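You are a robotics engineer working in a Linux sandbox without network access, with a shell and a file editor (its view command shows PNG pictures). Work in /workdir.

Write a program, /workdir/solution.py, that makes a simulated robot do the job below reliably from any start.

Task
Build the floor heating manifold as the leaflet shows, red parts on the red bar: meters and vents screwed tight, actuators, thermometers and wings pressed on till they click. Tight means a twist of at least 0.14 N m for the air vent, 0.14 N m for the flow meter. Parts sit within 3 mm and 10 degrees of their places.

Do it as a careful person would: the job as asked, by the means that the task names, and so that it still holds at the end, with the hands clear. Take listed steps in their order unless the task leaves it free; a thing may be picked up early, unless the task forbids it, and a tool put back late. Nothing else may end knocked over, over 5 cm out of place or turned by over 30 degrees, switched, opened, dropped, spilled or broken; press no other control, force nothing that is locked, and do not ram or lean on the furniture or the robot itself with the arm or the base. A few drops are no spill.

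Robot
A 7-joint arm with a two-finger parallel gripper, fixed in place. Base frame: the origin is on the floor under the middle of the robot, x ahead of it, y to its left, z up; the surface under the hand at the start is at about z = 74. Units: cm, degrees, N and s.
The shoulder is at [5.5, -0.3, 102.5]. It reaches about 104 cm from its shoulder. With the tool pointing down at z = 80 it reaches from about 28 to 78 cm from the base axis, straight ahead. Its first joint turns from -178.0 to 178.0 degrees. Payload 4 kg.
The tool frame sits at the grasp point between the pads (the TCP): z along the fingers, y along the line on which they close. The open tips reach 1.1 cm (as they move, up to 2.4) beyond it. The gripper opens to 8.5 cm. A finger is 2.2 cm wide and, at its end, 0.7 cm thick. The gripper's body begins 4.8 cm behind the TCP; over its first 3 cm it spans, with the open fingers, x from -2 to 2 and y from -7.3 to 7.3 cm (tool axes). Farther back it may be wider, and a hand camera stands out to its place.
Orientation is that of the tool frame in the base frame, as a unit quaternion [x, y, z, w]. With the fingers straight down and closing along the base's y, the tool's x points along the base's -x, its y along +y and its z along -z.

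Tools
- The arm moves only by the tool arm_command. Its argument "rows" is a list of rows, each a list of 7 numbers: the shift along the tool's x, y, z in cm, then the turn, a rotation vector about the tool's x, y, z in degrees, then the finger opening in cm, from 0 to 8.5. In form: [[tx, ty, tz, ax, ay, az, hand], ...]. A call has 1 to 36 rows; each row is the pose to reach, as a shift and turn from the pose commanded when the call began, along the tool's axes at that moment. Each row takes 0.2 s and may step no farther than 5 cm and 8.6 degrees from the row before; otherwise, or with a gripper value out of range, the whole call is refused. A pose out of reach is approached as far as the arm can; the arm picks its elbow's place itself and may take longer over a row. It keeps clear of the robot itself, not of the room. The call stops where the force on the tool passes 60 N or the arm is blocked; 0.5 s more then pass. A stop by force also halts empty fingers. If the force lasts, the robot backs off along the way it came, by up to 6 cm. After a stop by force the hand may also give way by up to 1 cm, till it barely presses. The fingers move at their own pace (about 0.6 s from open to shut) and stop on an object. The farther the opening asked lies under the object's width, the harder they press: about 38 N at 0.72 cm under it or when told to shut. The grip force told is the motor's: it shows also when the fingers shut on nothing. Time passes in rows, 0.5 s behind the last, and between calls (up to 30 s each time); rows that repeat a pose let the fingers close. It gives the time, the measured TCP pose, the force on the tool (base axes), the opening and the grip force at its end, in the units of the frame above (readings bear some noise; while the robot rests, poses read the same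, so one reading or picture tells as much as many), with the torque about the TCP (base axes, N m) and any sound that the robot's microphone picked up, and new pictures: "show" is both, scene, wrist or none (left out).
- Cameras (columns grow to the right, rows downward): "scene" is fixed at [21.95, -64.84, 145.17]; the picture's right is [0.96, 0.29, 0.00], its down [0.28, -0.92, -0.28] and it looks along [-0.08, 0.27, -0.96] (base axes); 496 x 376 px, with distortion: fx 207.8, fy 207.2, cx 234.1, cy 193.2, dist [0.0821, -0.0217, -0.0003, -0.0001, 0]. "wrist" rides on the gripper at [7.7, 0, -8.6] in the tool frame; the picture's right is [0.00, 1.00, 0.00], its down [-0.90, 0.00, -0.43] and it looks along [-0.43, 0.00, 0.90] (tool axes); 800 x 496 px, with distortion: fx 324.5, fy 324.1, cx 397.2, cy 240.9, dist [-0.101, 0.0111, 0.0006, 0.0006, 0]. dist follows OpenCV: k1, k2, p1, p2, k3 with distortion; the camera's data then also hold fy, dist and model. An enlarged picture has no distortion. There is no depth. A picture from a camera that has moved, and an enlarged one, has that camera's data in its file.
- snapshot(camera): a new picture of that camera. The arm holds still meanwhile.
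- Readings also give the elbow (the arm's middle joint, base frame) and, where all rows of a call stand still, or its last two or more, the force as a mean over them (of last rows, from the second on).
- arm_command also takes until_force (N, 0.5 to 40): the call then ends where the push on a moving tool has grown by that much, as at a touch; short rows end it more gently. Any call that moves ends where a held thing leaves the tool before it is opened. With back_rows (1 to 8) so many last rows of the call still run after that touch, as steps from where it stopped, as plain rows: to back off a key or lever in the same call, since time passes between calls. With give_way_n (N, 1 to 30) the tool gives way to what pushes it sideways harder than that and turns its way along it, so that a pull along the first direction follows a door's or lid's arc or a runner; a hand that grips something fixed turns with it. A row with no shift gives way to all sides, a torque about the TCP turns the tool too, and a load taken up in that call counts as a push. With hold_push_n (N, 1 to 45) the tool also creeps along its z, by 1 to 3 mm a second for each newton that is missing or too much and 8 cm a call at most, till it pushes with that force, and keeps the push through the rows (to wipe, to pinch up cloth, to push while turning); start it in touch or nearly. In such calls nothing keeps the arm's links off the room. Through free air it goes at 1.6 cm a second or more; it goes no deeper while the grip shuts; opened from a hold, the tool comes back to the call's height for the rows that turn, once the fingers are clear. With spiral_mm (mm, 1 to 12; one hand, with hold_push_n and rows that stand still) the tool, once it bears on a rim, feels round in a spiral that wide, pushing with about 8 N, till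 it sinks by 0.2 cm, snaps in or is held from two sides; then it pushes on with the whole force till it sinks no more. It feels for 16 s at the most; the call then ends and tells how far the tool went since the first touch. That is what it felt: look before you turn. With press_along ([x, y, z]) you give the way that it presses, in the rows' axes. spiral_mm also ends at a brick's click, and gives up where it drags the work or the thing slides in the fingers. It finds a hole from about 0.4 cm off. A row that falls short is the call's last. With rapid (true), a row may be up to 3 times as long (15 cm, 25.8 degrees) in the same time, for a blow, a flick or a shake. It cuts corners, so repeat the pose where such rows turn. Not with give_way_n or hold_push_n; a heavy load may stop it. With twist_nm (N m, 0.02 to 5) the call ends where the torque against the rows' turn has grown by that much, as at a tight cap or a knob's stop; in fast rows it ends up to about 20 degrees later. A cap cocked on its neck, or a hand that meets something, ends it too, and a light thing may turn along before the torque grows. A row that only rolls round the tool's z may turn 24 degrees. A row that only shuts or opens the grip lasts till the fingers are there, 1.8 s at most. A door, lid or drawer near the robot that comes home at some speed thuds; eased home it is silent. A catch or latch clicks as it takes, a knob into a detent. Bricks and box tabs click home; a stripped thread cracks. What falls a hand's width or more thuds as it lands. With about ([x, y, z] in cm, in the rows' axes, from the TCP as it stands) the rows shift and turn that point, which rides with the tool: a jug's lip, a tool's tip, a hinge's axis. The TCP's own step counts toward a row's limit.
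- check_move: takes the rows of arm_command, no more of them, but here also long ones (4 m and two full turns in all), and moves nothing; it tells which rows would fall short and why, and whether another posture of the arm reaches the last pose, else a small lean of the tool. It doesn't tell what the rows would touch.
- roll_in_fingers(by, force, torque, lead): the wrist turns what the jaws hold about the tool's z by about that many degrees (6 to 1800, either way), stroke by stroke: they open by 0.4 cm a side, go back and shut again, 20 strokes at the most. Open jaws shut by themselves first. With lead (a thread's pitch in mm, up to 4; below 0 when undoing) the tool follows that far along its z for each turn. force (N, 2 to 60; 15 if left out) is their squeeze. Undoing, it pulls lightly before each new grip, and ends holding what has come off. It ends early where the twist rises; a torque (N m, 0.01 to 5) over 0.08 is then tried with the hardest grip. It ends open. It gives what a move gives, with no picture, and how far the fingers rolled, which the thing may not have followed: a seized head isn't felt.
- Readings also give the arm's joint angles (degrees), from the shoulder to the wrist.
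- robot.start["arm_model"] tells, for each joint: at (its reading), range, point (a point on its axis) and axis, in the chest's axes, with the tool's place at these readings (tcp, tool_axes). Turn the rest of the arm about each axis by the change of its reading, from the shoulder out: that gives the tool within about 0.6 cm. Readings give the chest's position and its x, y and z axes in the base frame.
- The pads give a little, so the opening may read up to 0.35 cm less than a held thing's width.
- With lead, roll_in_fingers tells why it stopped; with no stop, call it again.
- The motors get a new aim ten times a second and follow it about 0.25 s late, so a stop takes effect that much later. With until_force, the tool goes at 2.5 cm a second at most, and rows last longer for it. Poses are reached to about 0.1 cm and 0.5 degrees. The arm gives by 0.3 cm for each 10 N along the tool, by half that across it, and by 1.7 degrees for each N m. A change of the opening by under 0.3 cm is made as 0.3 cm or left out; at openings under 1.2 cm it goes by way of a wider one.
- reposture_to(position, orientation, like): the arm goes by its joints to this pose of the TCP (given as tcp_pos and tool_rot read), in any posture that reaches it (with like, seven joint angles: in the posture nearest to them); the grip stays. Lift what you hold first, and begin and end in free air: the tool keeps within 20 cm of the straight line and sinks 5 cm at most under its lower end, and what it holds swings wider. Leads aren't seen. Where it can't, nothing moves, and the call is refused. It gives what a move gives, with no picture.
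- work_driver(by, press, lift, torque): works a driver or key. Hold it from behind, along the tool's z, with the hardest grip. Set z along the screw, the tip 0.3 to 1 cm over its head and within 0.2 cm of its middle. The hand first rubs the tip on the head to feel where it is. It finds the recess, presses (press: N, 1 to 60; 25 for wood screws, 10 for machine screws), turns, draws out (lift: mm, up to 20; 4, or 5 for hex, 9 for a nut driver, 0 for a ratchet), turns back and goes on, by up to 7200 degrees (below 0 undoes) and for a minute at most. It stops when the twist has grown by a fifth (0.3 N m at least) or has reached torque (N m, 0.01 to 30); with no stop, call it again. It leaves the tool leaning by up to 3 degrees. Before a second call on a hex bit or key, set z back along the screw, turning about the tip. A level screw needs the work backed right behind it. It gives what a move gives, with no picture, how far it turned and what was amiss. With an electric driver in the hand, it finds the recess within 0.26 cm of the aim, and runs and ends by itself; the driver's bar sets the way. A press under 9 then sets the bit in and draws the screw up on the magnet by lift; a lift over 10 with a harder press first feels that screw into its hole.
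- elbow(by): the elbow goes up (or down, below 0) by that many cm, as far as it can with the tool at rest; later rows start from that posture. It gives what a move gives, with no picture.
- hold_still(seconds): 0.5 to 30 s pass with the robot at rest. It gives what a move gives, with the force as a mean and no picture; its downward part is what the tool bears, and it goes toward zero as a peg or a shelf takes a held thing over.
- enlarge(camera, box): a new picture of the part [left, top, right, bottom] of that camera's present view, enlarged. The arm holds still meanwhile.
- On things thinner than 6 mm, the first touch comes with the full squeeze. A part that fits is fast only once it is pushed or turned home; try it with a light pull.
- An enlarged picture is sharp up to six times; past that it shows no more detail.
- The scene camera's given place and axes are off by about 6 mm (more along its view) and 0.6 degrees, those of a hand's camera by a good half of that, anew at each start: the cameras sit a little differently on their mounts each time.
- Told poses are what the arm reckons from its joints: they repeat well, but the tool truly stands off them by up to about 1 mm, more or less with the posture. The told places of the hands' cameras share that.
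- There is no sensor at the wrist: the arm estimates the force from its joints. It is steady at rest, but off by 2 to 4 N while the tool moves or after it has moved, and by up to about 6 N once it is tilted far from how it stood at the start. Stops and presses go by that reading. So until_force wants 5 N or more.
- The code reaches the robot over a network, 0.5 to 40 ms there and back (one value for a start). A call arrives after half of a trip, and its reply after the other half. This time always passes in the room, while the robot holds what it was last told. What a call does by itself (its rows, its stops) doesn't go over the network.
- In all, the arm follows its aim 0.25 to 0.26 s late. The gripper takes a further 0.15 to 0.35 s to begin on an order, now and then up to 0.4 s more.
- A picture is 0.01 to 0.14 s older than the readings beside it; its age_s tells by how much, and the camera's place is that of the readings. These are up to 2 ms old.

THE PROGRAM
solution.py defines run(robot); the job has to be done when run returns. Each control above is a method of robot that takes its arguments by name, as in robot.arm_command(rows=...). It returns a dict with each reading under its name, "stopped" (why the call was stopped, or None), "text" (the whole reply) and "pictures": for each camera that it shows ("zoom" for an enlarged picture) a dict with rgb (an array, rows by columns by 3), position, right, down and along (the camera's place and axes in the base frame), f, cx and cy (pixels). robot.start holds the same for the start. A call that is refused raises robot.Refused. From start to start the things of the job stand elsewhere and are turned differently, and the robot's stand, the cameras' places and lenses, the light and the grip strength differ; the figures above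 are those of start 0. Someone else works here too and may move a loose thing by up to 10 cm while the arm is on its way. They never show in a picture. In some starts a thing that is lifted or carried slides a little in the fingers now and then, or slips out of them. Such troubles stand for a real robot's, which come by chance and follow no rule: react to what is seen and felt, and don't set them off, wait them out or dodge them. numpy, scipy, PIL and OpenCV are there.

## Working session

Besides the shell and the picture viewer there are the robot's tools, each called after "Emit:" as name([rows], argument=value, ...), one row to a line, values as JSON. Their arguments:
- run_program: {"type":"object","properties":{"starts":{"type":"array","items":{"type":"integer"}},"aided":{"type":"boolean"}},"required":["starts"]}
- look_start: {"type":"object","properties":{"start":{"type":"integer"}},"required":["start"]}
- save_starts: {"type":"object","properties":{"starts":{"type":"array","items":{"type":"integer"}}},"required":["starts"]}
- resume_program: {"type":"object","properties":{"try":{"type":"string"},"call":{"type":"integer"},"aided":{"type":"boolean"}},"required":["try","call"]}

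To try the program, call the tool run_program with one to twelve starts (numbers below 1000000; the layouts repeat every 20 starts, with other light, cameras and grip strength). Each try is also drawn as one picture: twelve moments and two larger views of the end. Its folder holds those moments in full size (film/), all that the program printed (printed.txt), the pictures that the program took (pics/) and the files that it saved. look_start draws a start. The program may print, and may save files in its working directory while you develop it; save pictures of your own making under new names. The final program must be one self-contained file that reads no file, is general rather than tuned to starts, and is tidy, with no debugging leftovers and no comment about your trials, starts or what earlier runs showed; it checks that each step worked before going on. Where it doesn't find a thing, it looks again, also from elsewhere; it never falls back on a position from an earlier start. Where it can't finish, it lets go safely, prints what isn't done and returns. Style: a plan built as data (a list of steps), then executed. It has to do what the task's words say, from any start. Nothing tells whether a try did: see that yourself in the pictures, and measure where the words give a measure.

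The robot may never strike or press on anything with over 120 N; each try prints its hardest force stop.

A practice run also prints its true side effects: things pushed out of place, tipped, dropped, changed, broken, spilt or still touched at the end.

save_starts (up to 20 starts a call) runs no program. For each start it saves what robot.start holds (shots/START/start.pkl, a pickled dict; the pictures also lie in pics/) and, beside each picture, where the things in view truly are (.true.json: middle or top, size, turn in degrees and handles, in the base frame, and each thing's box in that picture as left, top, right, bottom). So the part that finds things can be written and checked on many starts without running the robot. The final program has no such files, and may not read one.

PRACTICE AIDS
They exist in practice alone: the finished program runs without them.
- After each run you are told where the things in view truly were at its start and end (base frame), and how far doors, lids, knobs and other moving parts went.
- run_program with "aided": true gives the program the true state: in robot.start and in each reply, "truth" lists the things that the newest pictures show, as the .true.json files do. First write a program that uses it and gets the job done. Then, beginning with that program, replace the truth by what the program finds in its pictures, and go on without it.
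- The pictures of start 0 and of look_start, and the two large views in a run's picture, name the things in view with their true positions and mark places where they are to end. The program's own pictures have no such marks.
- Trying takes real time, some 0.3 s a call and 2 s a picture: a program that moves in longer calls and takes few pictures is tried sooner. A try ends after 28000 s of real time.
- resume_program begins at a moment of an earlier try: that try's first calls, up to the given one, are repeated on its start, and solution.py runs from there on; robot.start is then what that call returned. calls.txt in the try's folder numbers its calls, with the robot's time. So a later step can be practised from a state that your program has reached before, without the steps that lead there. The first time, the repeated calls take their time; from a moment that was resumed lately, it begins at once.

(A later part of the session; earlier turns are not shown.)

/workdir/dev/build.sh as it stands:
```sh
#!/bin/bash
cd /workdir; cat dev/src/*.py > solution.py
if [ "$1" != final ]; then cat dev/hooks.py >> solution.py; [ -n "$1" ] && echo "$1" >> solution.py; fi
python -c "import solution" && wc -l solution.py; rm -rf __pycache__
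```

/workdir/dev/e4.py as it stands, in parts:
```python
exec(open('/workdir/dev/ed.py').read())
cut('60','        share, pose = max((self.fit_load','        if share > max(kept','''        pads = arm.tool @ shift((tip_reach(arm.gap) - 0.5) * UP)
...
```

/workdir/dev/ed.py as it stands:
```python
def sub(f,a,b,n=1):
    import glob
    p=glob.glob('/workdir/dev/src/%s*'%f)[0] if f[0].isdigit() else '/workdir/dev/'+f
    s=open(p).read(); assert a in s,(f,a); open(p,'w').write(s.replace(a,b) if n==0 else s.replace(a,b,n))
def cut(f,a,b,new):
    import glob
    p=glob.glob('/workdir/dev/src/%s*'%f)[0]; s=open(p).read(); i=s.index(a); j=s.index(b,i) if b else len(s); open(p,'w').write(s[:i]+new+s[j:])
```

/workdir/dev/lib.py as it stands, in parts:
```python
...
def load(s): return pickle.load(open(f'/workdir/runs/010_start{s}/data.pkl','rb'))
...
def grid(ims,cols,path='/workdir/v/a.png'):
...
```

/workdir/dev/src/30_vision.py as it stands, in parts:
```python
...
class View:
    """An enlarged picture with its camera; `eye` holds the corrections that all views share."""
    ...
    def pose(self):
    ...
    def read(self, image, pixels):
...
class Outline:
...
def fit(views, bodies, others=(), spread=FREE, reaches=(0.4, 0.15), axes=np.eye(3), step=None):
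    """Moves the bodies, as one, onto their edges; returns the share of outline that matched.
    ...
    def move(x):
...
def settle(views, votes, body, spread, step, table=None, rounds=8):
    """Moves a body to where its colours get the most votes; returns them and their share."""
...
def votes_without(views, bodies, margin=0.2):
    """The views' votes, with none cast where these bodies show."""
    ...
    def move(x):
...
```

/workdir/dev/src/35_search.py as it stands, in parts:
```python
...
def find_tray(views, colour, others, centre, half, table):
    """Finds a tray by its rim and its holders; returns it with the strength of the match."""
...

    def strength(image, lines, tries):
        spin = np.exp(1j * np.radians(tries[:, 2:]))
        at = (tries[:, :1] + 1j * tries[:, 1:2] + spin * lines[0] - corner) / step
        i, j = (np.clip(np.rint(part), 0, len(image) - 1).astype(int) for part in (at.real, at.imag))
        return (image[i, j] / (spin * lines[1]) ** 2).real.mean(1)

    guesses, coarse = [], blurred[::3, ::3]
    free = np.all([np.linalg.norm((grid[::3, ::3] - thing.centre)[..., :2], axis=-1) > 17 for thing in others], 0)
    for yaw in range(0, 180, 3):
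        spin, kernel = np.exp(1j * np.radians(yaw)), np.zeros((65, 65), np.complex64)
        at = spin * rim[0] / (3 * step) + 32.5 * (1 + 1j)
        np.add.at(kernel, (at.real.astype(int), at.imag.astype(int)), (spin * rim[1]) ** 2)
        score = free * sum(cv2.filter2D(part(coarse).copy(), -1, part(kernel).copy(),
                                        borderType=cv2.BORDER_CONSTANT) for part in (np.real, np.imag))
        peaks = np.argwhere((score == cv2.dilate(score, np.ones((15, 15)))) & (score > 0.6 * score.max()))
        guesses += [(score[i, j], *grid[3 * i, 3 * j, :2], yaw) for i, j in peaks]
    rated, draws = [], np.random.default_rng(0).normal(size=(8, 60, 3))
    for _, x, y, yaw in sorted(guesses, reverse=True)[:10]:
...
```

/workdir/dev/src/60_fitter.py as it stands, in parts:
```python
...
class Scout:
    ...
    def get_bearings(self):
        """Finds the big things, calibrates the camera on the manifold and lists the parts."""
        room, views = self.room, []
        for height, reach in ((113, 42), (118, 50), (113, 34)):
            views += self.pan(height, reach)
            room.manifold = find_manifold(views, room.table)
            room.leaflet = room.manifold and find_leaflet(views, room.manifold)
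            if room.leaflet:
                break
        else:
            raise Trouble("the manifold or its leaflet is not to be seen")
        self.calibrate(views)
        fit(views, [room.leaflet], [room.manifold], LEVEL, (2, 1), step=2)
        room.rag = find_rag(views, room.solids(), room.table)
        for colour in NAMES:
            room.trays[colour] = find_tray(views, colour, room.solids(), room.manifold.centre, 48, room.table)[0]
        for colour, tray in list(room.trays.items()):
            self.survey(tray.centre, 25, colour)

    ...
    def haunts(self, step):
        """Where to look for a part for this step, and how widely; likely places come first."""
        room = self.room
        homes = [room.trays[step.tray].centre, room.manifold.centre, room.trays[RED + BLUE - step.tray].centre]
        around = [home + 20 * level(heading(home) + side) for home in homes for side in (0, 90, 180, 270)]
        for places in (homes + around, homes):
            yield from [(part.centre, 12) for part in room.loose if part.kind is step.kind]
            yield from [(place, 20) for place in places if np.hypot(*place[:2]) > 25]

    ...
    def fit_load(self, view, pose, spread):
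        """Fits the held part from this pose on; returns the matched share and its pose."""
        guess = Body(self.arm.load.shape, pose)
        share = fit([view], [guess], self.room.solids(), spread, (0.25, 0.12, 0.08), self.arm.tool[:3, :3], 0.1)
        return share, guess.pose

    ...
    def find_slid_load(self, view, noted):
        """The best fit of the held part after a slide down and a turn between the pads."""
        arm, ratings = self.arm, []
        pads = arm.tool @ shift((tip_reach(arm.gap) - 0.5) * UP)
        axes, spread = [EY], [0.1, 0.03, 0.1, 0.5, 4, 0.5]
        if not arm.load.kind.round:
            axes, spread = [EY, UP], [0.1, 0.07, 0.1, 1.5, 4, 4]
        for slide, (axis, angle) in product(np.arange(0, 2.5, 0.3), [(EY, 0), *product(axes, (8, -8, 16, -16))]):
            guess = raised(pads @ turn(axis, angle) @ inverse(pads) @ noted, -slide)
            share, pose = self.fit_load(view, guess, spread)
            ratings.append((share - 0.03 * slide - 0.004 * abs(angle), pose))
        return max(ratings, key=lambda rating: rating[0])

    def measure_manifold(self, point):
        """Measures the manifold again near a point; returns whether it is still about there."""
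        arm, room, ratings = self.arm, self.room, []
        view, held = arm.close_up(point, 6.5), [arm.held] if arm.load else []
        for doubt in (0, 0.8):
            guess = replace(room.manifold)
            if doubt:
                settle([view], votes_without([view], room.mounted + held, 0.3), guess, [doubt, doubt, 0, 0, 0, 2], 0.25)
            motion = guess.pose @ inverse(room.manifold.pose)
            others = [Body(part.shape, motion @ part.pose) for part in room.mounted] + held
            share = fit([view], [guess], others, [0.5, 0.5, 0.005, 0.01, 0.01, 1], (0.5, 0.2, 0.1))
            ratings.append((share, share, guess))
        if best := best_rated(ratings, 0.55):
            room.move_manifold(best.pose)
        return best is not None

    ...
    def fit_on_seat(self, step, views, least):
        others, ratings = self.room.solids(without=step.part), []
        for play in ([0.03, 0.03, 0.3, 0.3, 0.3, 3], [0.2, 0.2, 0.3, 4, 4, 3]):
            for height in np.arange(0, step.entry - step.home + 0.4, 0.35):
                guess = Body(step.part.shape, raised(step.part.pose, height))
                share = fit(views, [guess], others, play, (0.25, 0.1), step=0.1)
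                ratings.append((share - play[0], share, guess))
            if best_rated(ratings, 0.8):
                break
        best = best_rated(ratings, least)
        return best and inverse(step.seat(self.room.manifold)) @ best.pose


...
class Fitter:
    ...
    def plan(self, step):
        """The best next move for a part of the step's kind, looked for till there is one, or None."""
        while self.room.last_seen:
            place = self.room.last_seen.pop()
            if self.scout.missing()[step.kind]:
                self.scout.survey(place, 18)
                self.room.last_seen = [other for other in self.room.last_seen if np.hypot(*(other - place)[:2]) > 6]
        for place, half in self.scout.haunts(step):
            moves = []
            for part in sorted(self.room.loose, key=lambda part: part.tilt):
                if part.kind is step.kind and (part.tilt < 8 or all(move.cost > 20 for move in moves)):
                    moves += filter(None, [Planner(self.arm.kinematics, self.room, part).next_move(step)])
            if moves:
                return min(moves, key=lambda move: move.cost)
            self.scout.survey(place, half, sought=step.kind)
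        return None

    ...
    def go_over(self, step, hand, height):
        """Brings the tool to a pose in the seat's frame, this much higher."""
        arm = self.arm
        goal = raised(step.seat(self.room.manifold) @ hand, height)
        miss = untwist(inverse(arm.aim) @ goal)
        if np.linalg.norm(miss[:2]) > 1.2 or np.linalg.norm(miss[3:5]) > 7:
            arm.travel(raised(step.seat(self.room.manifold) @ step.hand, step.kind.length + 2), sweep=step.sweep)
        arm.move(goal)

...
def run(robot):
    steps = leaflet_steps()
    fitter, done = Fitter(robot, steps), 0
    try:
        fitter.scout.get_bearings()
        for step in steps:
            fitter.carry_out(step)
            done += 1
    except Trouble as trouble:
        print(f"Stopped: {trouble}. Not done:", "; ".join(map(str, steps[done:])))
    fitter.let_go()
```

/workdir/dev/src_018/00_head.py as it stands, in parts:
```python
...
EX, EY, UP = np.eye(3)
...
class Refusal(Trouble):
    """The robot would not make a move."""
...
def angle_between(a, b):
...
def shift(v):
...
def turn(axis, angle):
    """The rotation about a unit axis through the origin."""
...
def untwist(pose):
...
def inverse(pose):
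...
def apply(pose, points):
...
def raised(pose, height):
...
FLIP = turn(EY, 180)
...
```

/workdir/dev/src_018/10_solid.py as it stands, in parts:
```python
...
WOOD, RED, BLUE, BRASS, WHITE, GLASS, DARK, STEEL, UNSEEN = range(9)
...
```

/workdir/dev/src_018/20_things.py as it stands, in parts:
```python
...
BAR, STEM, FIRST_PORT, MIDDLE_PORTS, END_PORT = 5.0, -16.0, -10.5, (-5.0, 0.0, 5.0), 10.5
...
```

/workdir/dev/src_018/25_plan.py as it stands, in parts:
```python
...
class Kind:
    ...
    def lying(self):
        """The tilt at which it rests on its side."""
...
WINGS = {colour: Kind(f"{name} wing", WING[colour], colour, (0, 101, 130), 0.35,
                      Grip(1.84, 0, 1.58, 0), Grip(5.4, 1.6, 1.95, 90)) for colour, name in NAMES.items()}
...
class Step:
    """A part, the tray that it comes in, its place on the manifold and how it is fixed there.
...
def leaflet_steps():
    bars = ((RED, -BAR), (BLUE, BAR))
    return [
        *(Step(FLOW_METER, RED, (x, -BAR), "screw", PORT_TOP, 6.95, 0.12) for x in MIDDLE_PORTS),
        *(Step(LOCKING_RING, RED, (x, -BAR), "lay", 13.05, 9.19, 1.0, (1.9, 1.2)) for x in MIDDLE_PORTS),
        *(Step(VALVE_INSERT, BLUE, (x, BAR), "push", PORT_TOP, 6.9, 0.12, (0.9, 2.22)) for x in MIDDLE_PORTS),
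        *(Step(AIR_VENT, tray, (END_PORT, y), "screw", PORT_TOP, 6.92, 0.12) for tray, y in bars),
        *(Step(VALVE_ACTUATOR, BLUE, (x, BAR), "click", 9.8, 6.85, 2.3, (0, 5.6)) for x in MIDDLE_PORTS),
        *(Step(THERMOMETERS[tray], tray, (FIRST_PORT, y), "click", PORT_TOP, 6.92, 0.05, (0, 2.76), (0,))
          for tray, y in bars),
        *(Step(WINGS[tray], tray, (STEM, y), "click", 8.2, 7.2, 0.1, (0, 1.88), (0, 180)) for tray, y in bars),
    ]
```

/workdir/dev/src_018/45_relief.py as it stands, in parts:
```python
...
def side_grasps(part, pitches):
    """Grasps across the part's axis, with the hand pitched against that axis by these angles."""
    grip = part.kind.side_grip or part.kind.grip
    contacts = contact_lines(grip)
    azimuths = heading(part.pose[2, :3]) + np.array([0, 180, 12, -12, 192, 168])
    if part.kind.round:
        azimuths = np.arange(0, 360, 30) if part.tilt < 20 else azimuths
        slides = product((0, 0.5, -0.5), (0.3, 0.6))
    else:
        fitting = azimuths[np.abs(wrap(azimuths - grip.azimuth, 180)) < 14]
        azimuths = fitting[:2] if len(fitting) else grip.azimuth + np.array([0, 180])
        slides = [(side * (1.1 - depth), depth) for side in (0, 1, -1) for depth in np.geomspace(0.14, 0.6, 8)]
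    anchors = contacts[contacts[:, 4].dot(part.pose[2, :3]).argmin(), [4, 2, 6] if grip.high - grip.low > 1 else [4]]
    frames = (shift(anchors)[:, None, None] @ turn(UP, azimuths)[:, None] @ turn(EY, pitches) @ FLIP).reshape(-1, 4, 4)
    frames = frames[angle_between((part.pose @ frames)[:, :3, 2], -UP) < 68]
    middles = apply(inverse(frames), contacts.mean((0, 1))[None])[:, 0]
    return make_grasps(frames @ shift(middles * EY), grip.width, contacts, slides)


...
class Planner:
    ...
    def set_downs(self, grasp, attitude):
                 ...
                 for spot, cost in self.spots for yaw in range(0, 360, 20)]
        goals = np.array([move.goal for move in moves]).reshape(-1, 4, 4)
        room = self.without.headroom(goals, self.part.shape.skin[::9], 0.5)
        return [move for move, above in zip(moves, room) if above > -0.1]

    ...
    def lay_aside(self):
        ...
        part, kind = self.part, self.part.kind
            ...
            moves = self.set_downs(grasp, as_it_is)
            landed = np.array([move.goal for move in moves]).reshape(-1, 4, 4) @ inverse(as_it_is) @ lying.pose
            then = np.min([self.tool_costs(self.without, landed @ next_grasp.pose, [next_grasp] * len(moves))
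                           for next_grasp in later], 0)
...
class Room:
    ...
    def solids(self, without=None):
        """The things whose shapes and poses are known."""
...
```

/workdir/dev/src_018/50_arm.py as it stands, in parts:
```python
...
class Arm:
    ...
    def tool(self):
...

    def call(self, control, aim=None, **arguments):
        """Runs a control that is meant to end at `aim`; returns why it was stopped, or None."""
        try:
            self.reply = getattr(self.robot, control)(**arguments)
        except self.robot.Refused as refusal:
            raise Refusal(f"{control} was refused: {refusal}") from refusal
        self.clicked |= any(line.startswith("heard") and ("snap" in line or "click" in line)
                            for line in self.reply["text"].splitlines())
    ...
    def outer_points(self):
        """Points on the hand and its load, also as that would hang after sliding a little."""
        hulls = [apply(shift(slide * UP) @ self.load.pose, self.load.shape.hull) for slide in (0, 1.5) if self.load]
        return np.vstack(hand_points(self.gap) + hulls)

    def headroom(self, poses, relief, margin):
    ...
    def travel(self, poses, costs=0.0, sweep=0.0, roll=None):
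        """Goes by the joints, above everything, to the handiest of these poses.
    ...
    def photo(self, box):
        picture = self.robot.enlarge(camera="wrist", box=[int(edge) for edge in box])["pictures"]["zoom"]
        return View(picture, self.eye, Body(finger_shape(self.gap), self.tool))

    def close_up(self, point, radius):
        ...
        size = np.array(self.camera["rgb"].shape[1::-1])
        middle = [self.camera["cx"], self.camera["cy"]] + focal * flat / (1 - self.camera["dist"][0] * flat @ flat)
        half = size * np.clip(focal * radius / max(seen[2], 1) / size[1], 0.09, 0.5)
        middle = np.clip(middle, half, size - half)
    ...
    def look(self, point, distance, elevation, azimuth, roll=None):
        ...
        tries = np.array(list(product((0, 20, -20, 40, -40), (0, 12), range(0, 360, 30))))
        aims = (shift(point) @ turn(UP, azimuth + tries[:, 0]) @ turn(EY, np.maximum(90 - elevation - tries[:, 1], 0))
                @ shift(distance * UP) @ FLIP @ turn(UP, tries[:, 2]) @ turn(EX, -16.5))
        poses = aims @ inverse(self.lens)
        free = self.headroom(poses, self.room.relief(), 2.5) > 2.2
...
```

```bash
cd /workdir; awk 'length>105 {print FILENAME":"FNR": "length}' dev/src/*.py | sed 's#dev/src/##' | tr '\n' ' '; echo; cat dev/src/10_solid.py dev/src/40_kin.py; python -m pyflakes --version 2>&1 | head -1
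```

```text
20_things.py:32: 106 20_things.py:46: 106 25_plan.py:57: 106 25_plan.py:91: 110 25_plan.py:99: 110 25_plan.py:104: 111 30_vision.py:87: 108 30_vision.py:103: 106 30_vision.py:264: 106 35_search.py:105: 106 35_search.py:143: 114 35_search.py:150: 106 35_search.py:159: 106 35_search.py:207: 108 35_search.py:219: 110 40_kin.py:47: 106 45_relief.py:23: 109 45_relief.py:120: 111 45_relief.py:121: 117 45_relief.py:122: 119 45_relief.py:258: 107 45_relief.py:261: 110 45_relief.py:279: 106 45_relief.py:300: 111 45_relief.py:301: 109 45_relief.py:363: 107 50_arm.py:91: 116 50_arm.py:140: 109 50_arm.py:163: 110 50_arm.py:180: 115 50_arm.py:188: 118 60_fitter.py:63: 113 60_fitter.py:84: 109 60_fitter.py:127: 111 60_fitter.py:128: 106 60_fitter.py:135: 110 60_fitter.py:136: 107 60_fitter.py:153: 112 60_fitter.py:184: 113 60_fitter.py:197: 120 60_fitter.py:213: 110 60_fitter.py:282: 116 60_fitter.py:287: 106 60_fitter.py:398: 106 60_fitter.py:426: 113 
# ---------------------------------------------------------------------------------------------
# Solid models
# ---------------------------------------------------------------------------------------------

WOOD, RED, BLUE, BRASS, WHITE, GLASS, DARK, STEEL, UNSEEN = range(9)


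def spaced(a, b, step):
    """Evenly spaced points between two ends, the ends left out."""
    count = max(1, round(np.linalg.norm(np.subtract(b, a)) / step))
    return a + np.multiply.outer((np.arange(count) + 0.5) / count, np.subtract(b, a))


class Lathe:
    """A turned piece: rows of radius, height and the colour of the face up to the next row."""

    def __init__(self, profile, at=(0, 0)):
        self.at = np.r_[at, 0.0]
        self.r, self.z = np.array([row[:2] for row in profile], float).T
        self.colours = np.array([row[2] for row in profile[:-1]])
        self.colour = self.colours.max()
        self.centre = self.at + UP * (self.z.min() + self.z.max()) / 2
        self.radius = np.hypot(self.r.max(), np.ptp(self.z) / 2)
        self.hull = np.vstack([self.circle(r, z, 0.4)[0] for r, z in zip(self.r, self.z)])

    def hit(self, origins, rays):
        """The distance along each ray to this piece (infinite for a miss) and its colour there."""
        x, y, z = (origins - self.at).T[..., None]
        dx, dy, dz = rays.T[..., None]
        dz = np.where(np.abs(dz) < 1e-4, 1e-4, dz)
        r, dr = self.r[:-1], np.diff(self.r)
        t, dt = (self.z[:-1] - z) / dz, np.diff(self.z) / dz
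        x, y, dx, dy = x + t * dx, y + t * dy, dt * dx, dt * dy
        a, b = dx * dx + dy * dy - dr * dr + 1e-12, x * dx + y * dy - r * dr
        square = b * b - a * (x * x + y * y - r * r)
        s = (np.multiply.outer([-1, 1], np.sqrt(np.abs(square))) - b) / a
        t = t + s * dt
        t = np.where((square >= 0) & (s >= 0) & (s <= 1) & (t > 0), t, np.inf).min(0)
        return t.min(1), self.colours[t.argmin(1)]

    def circle(self, r, z, step):
        a = np.linspace(0, 2 * np.pi, max(8, round(2 * np.pi * r / step)), endpoint=False)
        out = np.c_[np.cos(a), np.sin(a), 0 * a]
        return self.at + r * out + z * UP, np.cross(UP, out)

    def lines(self, eye, step):
        """Points and tangents of the lines that may show as edges from there."""
        lines = [self.circle(r, z, step) for r, z in zip(self.r, self.z) if r > 0]
        eye = eye - self.at
        for r, z, dr, dz in zip(self.r, self.z, np.diff(self.r), np.diff(self.z)):
            grazing = (r + dr * (eye[2] - z) / dz) / (np.hypot(*eye[:2]) + 1e-6) if dz else 1
            for side in (1, -1) if abs(grazing) < 1 else ():
                out = level(heading(eye) + side * np.degrees(np.arccos(grazing)))
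                low, along = self.at + r * out + z * UP, dr * out + dz * UP
                points = spaced(low, low + along, step)
                lines.append((points, np.tile(unit(along), (len(points), 1))))
        return lines

    def skin(self, step):
        rows = np.c_[self.r, self.z]
        rings = np.vstack([rows] + [spaced(a, b, step) for a, b in zip(rows, rows[1:])])
        return np.vstack([self.circle(r, z, step)[0] for r, z in rings])


class Prism:
    """A convex outline, drawn out along a vector."""

    def __init__(self, outline, along, colour):
        self.outline, self.along = np.array(outline, float), np.array(along, float)
        self.colour = colour
        self.hull = np.vstack([self.outline, self.outline + self.along])
        self.centre = self.hull.mean(0)
        self.radius = np.linalg.norm(self.hull - self.centre, axis=1).max()
        self.sides = np.roll(self.outline, -1, 0) - self.outline
        face = np.cross(self.sides[0], self.sides[1])
        normals = unit(np.vstack([np.cross(self.sides, self.along), face, face]))
        anchors = np.vstack([self.outline, self.outline[0], self.outline[0] + self.along])
        self.normals = normals * np.sign(((anchors - self.centre) * normals).sum(1))[:, None]
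        self.offsets = (anchors * self.normals).sum(1)

    def hit(self, origins, rays):
        rate = rays @ self.normals.T + 1e-12
        t = (self.offsets - origins @ self.normals.T) / rate
        enter, leave = np.where(rate < 0, t, 0).max(1), np.where(rate > 0, t, np.inf).min(1)
        return np.where(enter < leave, enter, np.inf), np.full(len(rays), self.colour)

    def lines(self, eye, step):
        starts = np.vstack([self.hull, self.outline])
        runs = np.vstack([self.sides, self.sides, np.tile(self.along, (len(self.sides), 1))])
        lines = [(spaced(start, start + run, step), unit(run)) for start, run in zip(starts, runs)]
        return [(points, np.tile(tangent, (len(points), 1))) for points, tangent in lines]

    def skin(self, step):
        rim = np.vstack([self.outline] + [spaced(a, a + side, step)
                                          for a, side in zip(self.outline, self.sides)])
        first, normal = self.outline[0], self.normals[-1]
        axes = np.array([unit(self.sides[0]), np.cross(normal, unit(self.sides[0]))])
        flat = (self.outline - first) @ axes.T
        grid = np.meshgrid(*[spaced(a, b, step) for a, b in zip(flat.min(0), flat.max(0))])
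        face = first + np.stack(grid, -1).reshape(-1, 2) @ axes
        face = face[(face @ self.normals.T - self.offsets).max(1) < 1e-6]
        depths = np.vstack([0 * self.along, spaced(0 * self.along, self.along, step), self.along])
        return np.vstack([face, face + self.along, (rim[:, None] + depths).reshape(-1, 3)])


def box(x, y, z, colour):
    return Prism([(x[i], y[j], z[0]) for i, j in ((0, 0), (1, 0), (1, 1), (0, 1))],
                 (0, 0, z[1] - z[0]), colour)


class Shape:
    """A rigid thing made of pieces; `grain` is the spacing of the points that stand for it."""

    def __init__(self, pieces, grain=0.2):
        self.pieces, self.grain = pieces, grain
        self.hulls = [piece.hull for piece in pieces]
        self.hull = np.vstack(self.hulls)
        self.centre = (self.hull.min(0) + self.hull.max(0)) / 2
        self.radius = np.linalg.norm(self.hull - self.centre, axis=1).max() + 0.05
        self.sprites = {}

    @cached_property
    def skin(self):
        return np.vstack([piece.skin(0.14) for piece in self.pieces]).astype(np.float32)

    def sprite(self, toward, step):
        """The points and colours that show from this direction, on a grid across it.

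        The third value is a quadratic form: the squared area of a point, from nearby directions.
        """
        key = (*np.round(unit(toward) * 10).astype(int), step)
        if key not in self.sprites:
            toward = unit(key[:3])
            right = unit(np.cross(toward, [0.31, 0.52, 0.8]))
            ticks = spaced(-self.radius, self.radius, step)
            grid = np.stack(np.meshgrid(ticks, ticks), -1).reshape(-1, 2)
            origins = self.centre + 2 * self.radius * toward + grid @ [right, np.cross(toward, right)]
            depth, colour, _ = cast([Body(self, np.eye(4))], origins, np.tile(-toward, (len(grid), 1)))
            met = np.isfinite(depth) & (colour != WOOD)
            points = origins[met] - depth[met, None] * toward
            form = np.linalg.inv(np.cov(points.T) + 0.01 * np.eye(3))
            self.sprites[key] = (points.astype(np.float32), colour[met].astype(np.int8),
                                 step ** 4 * form / (toward @ form @ toward))
        return self.sprites[key]


@dataclass(eq=False)
class Body:
    shape: Shape
    pose: np.ndarray

    @property
    def centre(self):
        return apply(self.pose, self.shape.centre)

    @property
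    def tilt(self):
        return angle_between(self.pose[:3, 2], UP)


def rays_near(thing, origins, rays):
    """The indices of the rays that pass through a thing's bounding sphere."""
    offset = thing.centre - origins
    return np.flatnonzero((offset ** 2).sum(1) - (offset * rays).sum(1) ** 2 < thing.radius ** 2)


def cast(bodies, origins, rays):
    """What each ray meets first: the distance, the colour and the index of the body."""
    origins = np.broadcast_to(origins, rays.shape)
    depth, colour, owner = np.full(len(rays), np.inf), np.full(len(rays), WOOD), np.full(len(rays), -1)
    for index, body in enumerate(bodies):
        rotation = body.pose[:3, :3]
        starts, runs = (origins - body.pose[:3, 3]) @ rotation, rays @ rotation
        close = rays_near(body.shape, starts, runs)
        for piece in body.shape.pieces if len(close) else ():
            some = close[rays_near(piece, starts[close], runs[close])]
            if len(some):
                t, shade = piece.hit(starts[some], runs[some])
                first = t < depth[some]
                some = some[first]
                depth[some], colour[some], owner[some] = t[first], shade[first], index
    return depth, colour, owner


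# ---------------------------------------------------------------------------------------------
# Arm kinematics
# ---------------------------------------------------------------------------------------------

class Kinematics:
    """The arm's model. The elbow stays straight up, unless the robot's mast stops the first joint."""
    LEFT_STOP = 92.0

    def __init__(self, start):
        model = start["arm_model"]
        chest = make_pose(np.array(start["chest axes"]).T, start["chest position"])
        self.zero = np.array(model["at"])
        self.limits = np.array(model["range"], float)
        self.limits[3, 0], self.limits[4], self.limits[5, 0] = 12, (-140, 140), 0
        self.points = apply(chest, model["point"])
        self.axes = unit(np.array(model["axis"]) @ chest[:3, :3].T)
        axes = Rotation.from_matrix(np.array(model["tool_axes"]).T).as_matrix()
        self.tool = chest @ make_pose(axes, model["tcp"])
        tool, points, _ = self.forward(np.zeros(7))
        self.shoulder = np.r_[points[0, 0, :2], points[0, 1, 2]]
        self.upper, self.fore, self.hand = np.diff([*points[0, [1, 3, 5], 2], tool[0, 2, 3]])

    def forward(self, joints):
        """Tool poses, and the points and axes of the joints."""
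        joints = np.atleast_2d(joints)
        pose = np.tile(np.eye(4), (len(joints), 1, 1))
        points, axes = np.zeros((2, len(joints), 7, 3))
        for j, (point, axis) in enumerate(zip(self.points, self.axes)):
            points[:, j] = pose[:, :3, :3] @ point + pose[:, :3, 3]
            axes[:, j] = pose[:, :3, :3] @ axis
            link = turn(axis, joints[:, j] - self.zero[j])
            link[:, :3, 3] = point - link[:, :3, :3] @ point
            pose = pose @ link
        return pose @ self.tool, points, axes

    def polish(self, poses, joints, rounds=8):
        """Joint angles near these that reach the poses, and their margins to the limits."""
        joints = np.array(np.atleast_2d(joints), float)
        for _ in range(rounds):
            joints[:, 0] = np.minimum(joints[:, 0], self.LEFT_STOP)
            stopped = joints[:, 0] == self.LEFT_STOP
            tool, points, axes = self.forward(joints)
            miss = np.hstack([(poses[..., :3, 3] - tool[:, :3, 3]) / 30,
                              np.cross(tool[:, :3, :3], poses[..., :3, :3], axis=-2).sum(-1) / 2])
            jac = np.concatenate([np.cross(axes, tool[:, None, :3, 3] - points) / 30, axes], 2)
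            jac[stopped, 0] = jac[~stopped, 2] = 0
            step = np.linalg.solve(jac @ jac.transpose(0, 2, 1) + 3e-4 * np.eye(7), jac @ miss[..., None])
            joints += np.degrees(np.clip(step[..., 0], -0.5, 0.5))
        margin = np.minimum(joints - self.limits[:, 0], self.limits[:, 1] - joints)
        return joints, np.where(np.abs(miss).max(1) < 4e-3, margin.min(1), -99.0)

    def solve(self, poses):
        """The joint angles for each pose, and their margins."""
        wrist = poses[:, :3, 3] - self.hand * poses[:, :3, 2] - self.shoulder
        out, span = np.hypot(wrist[:, 0], wrist[:, 1]), np.linalg.norm(wrist, axis=1)
        bend = np.arccos(np.clip((span ** 2 - self.upper ** 2 - self.fore ** 2)
                                 / (2 * self.upper * self.fore), -0.99, 0.99))
        joints = np.zeros((len(poses), 7))
        joints[:, 0] = heading(wrist)
        joints[:, 1] = np.degrees(np.arctan2(out, wrist[:, 2]) - np.arctan2(
            self.fore * np.sin(bend), self.upper + self.fore * np.cos(bend)))
        joints[:, 3] = np.degrees(bend)
        _, _, axes = self.forward(joints)
        along, across = -axes[:, 4], axes[:, 5]
        ahead = np.cross(across, along)
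        z = poses[:, :3, 2]
        joints[:, 4] = -np.degrees(np.arctan2((z * across).sum(1), (z * ahead).sum(1)))
        joints[:, 5] = angle_between(z, along)
        tool = self.forward(joints)[0]
        joints[:, 6] = -heading((poses[:, None, :3, 0] @ tool[:, :3, :3])[:, 0])
        return self.polish(poses, joints, 10)

    def headroom(self, joints, relief):
        """How far the wrist and the forearm are above the things under them."""
        points = self.forward(joints)[1]
        arm = points[:, 5:6] + np.linspace(0, 1, 5)[:, None] * (points[:, 3:4] - points[:, 5:6])
        return (arm[..., 2] - relief.top(arm, 7.0)).min(1) - 7

    def postures(self, poses, relief, rise=0.0, sweep=0.0):
        """The joint angles for each pose, with their costs; infinite for those that cannot be used.

        The tool must also be able to rise from there, and to roll by `sweep` either way.
        """
        joints, margins = self.solve(poses)
        if rise:
            higher, room = self.polish(raised(poses, rise), joints)
            margins = np.minimum(margins, room) - 99 * (np.abs(higher - joints).max(1) > 35)
        margins = np.minimum(margins, self.limits[6, 1] - np.abs(joints[:, 6]) - sweep)
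        usable = (margins > 4) & (self.headroom(joints, relief) > 0.5)
        costs = (3 * ramp(margins, 20, 4) + 2 * ramp(joints[:, 5], 25, 5)
                 + ((joints[:, [2, 4, 6]] / [30, 90, 160]) ** 2).sum(1))
        return joints, np.where(usable, costs, np.inf)
python3.13: No module named pyflakes
```

```bash
cd /workdir; cat > /tmp/e.py <<'E'
exec(open('/workdir/dev/ed.py').read())
sub('25','''        *(Step(WINGS[tray], tray, (STEM, y), "click", 8.2, 7.2, 0.1, (0, 1.88), (0, 180)) for tray, y in bars),''','''        *(Step(WINGS[tray], tray, (STEM, y), "click", 8.2, 7.2, 0.1, (0, 1.88), (0, 180))
          for tray, y in bars),''')
sub('35','''    free = np.all([np.linalg.norm((grid[::3, ::3] - thing.centre)[..., :2], axis=-1) > 17 for thing in others], 0)
''','''    free = np.all([np.linalg.norm((grid[::3, ::3] - thing.centre)[..., :2], axis=-1) > 17
                   for thing in others], 0)
''')
sub('45','''        slides = [(side * (1.1 - depth), depth) for side in (0, 1, -1) for depth in np.geomspace(0.14, 0.6, 8)]
    anchors = contacts[contacts[:, 4].dot(part.pose[2, :3]).argmin(), [4, 2, 6] if grip.high - grip.low > 1 else [4]]
    frames = (shift(anchors)[:, None, None] @ turn(UP, azimuths)[:, None] @ turn(EY, pitches) @ FLIP).reshape(-1, 4, 4)
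    frames = frames[''','''        slides = [(side * (1.1 - depth), depth)
                  for side in (0, 1, -1) for depth in np.geomspace(0.14, 0.6, 8)]
    lowest = contacts[contacts[:, 4].dot(part.pose[2, :3]).argmin()]
    anchors = lowest[[4, 2, 6] if grip.high - grip.low > 1 else [4]]
    frames = shift(anchors)[:, None, None] @ turn(UP, azimuths)[:, None] @ turn(EY, pitches) @ FLIP
    frames = frames[''')
sub('45','''frames = frames[angle_between((part.pose @ frames)[:, :3, 2], -UP) < 68]''','''frames = frames[angle_between((part.pose @ frames)[..., :3, 2], -UP) < 68]''')
sub('45','''            landed = np.array([move.goal for move in moves]).reshape(-1, 4, 4) @ inverse(as_it_is) @ lying.pose
''','''            goals = np.array([move.goal for move in moves]).reshape(-1, 4, 4)
            landed = goals @ inverse(as_it_is) @ lying.pose
''')
sub('50','''        hulls = [apply(shift(slide * UP) @ self.load.pose, self.load.shape.hull) for slide in (0, 1.5) if self.load]
''','''        hulls = [apply(shift(slide * UP) @ self.load.pose, self.load.shape.hull)
                 for slide in (0, 1.5) if self.load]
''')
sub('50','''        middle = [self.camera["cx"], self.camera["cy"]] + focal * flat / (1 - self.camera["dist"][0] * flat @ flat)
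''','''        bent = flat / (1 - self.camera["dist"][0] * flat @ flat)
        middle = [self.camera["cx"], self.camera["cy"]] + focal * bent
''')
sub('50','''        aims = (shift(point) @ turn(UP, azimuth + tries[:, 0]) @ turn(EY, np.maximum(90 - elevation - tries[:, 1], 0))
                @ shift(distance * UP) @ FLIP @ turn(UP, tries[:, 2]) @ turn(EX, -16.5))
''','''        slants = np.maximum(90 - elevation - tries[:, 1], 0)
        aims = (shift(point) @ turn(UP, azimuth + tries[:, 0]) @ turn(EY, slants)
                @ shift(distance * UP) @ FLIP @ turn(UP, tries[:, 2]) @ turn(EX, -16.5))
''')
sub('50','''        picture = self.robot.enlarge(camera="wrist", box=[int(edge) for edge in box])["pictures"]["zoom"]
        return View(picture, self.eye''','''        reply = self.ask("enlarge", camera="wrist", box=[int(edge) for edge in box])
        return View(reply["pictures"]["zoom"], self.eye''')
sub('50','''    def call(self, control, aim=None, **arguments):
        """Runs a control that is meant to end at `aim`; returns why it was stopped, or None."""
        try:
            self.reply = getattr(self.robot, control)(**arguments)
        except self.robot.Refused as refusal:
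            raise Refusal(f"{control} was refused: {refusal}") from refusal
''','''    def ask(self, control, **arguments):
        try:
            return getattr(self.robot, control)(**arguments)
        except self.robot.Refused as refusal:
            raise Refusal(f"{control} was refused: {refusal}") from refusal

    def call(self, control, aim=None, **arguments):
        """Runs a control that is meant to end at `aim`; returns why it was stopped, or None."""
        self.reply = self.ask(control, **arguments)
''')
sub('60','''            room.trays[colour] = find_tray(views, colour, room.solids(), room.manifold.centre, 48, room.table)[0]
''','''            tray, _ = find_tray(views, colour, room.solids(), room.manifold.centre, 48, room.table)
            room.trays[colour] = tray
''')
sub('60','''        homes = [room.trays[step.tray].centre, room.manifold.centre, room.trays[RED + BLUE - step.tray].centre]
''','''        other = BLUE if step.tray == RED else RED
        homes = [room.trays[step.tray].centre, room.manifold.centre, room.trays[other].centre]
''')
sub('60','''        share = fit([view], [guess], self.room.solids(), spread, (0.25, 0.12, 0.08), self.arm.tool[:3, :3], 0.1)
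''','''        axes = self.arm.tool[:3, :3]
        share = fit([view], [guess], self.room.solids(), spread, (0.25, 0.12, 0.08), axes, 0.1)
''')
sub('60','''        for slide, (axis, angle) in product(np.arange(0, 2.5, 0.3), [(EY, 0), *product(axes, (8, -8, 16, -16))]):
''','''        turns = [(EY, 0), *product(axes, (8, -8, 16, -16))]
        for slide, (axis, angle) in product(np.arange(0, 2.5, 0.3), turns):
''')
sub('60','''                settle([view], votes_without([view], room.mounted + held, 0.3), guess, [doubt, doubt, 0, 0, 0, 2], 0.25)
''','''                votes = votes_without([view], room.mounted + held, 0.3)
                settle([view], votes, guess, [doubt, doubt, 0, 0, 0, 2], 0.25)
''')
sub('60','''        for play in ([0.03, 0.03, 0.3, 0.3, 0.3, 3], [0.2, 0.2, 0.3, 4, 4, 3]):
''','''        for play, penalty in (([0.03, 0.03, 0.3, 0.3, 0.3, 3], 0), ([0.2, 0.2, 0.3, 4, 4, 3], 0.17)):
''')
sub('60','share - play[0], share','share - penalty, share')
sub('60','''                self.room.last_seen = [other for other in self.room.last_seen if np.hypot(*(other - place)[:2]) > 6]
''','''                self.room.last_seen = [other for other in self.room.last_seen
                                       if np.hypot(*(other - place)[:2]) > 6]
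''')
sub('60','''        goal = raised(step.seat(self.room.manifold) @ hand, height)
        miss = untwist(inverse(arm.aim) @ goal)
        if np.linalg.norm(miss[:2]) > 1.2 or np.linalg.norm(miss[3:5]) > 7:
            arm.travel(raised(step.seat(self.room.manifold) @ step.hand, step.kind.length + 2), sweep=step.sweep)
''','''        goal = raised(seat @ hand, height)
        miss = untwist(inverse(arm.aim) @ goal)
        if np.linalg.norm(miss[:2]) > 1.2 or np.linalg.norm(miss[3:5]) > 7:
            arm.travel(raised(seat @ step.hand, step.kind.length + 2), sweep=step.sweep)
''')
sub('60','''this much higher."""
        arm = self.arm
''','''this much higher."""
        arm, seat = self.arm, step.seat(self.room.manifold)
''')
sub('60','''    except Trouble as trouble:
        print(f"Stopped''','''    except Exception as trouble:
        print(f"Stopped''')
E
python /tmp/e.py; awk 'length>110 {print FILENAME":"FNR": "length}' dev/src/*.py; dev/build.sh "DEV['limit']=4500"; timeout 500 python dev/t10.py 2>&1 | tail -8 | cut -c1-200
```

```text
2445 solution.py
6 27s mete R5(0,0) mete S8(-36,59) mete R6(11,11) mete S8(-37,59) mete M7 mete R10(11,11) mete S7(-37,59) vent S11(-36,54) vent S12(-36,54) wing R11(0,0) wing S13(-41,59) wing R8(0,0) wing S11(-46,54)
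7 38s mete S10(52,-45) mete R5(0,0) mete S8(-36,59) mete M6 mete R6(0,0) mete S8(-36,59) mete M6 inse S3(-8,-19) actu S7(45,-45) actu R4(0,0) actu S6(-45,44) actu R6(24,24) actu S6(45,-45) wing R8(0,0
9 44s mete R5(0,0) mete S7(-42,54) mete S11(-41,54) mete M6 mete R6(0,0) mete S9(51,-45) mete M6 inse S3(20,19) vent S7(-35,54) vent R6(0,0) vent S4(50,-40) actu R8(12,12) actu S6(-40,49) actu R14(23,
12 42s mete R5(0,0) mete S9(-36,59) mete R5(0,0) mete S7(-46,49) mete M6 mete R6(11,11) mete S8(52,-45) mete M6 vent S6(-30,59) vent S6(-35,54) actu S2(10,9) actu S7(-35,54) actu S7(40,-50) ther S1(10
13 35s mete S7(51,-45) mete S8(-42,54) mete R7(12,12) mete S8(-37,59) vent S7(-31,54) vent S11(-25,64) actu R5(0,0) actu S6(-40,49) actu R4(0,0) actu S6(-39,49) ther S2(14,-30) wing R8(0,0) wing S11(-
14 31s mete S7(-29,49) mete S11(-37,59) mete M7 mete S12(-40,49) mete M7 ring M6 ring S2(9,9) inse S6(-39,49) vent R4(0,0) vent S6(-39,49) vent R6(0,0) vent S5(-45,44) actu S8(-25,64) actu S7(40,-50) 
16 44s mete S8(-47,49) mete R5(0,0) mete S8(-41,54) mete R5(0,0) mete S8(-37,59) mete M6 inse S3(20,19) vent S7(-35,54) vent R7(12,12) vent S5(45,-45) actu S8(50,-40) actu R8(0,0) actu S6(-44,44) actu
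18 40s mete R9(0,0) mete S9(-37,59) mete R10(11,11) mete S9(-36,59) mete M7 mete R12(11,11) mete S9(-36,59) mete M6 ring S4(20,19) inse S2(9,9) vent S5(44,-45) vent S8(-40,49) actu S3(10,9) actu S8(-3
```

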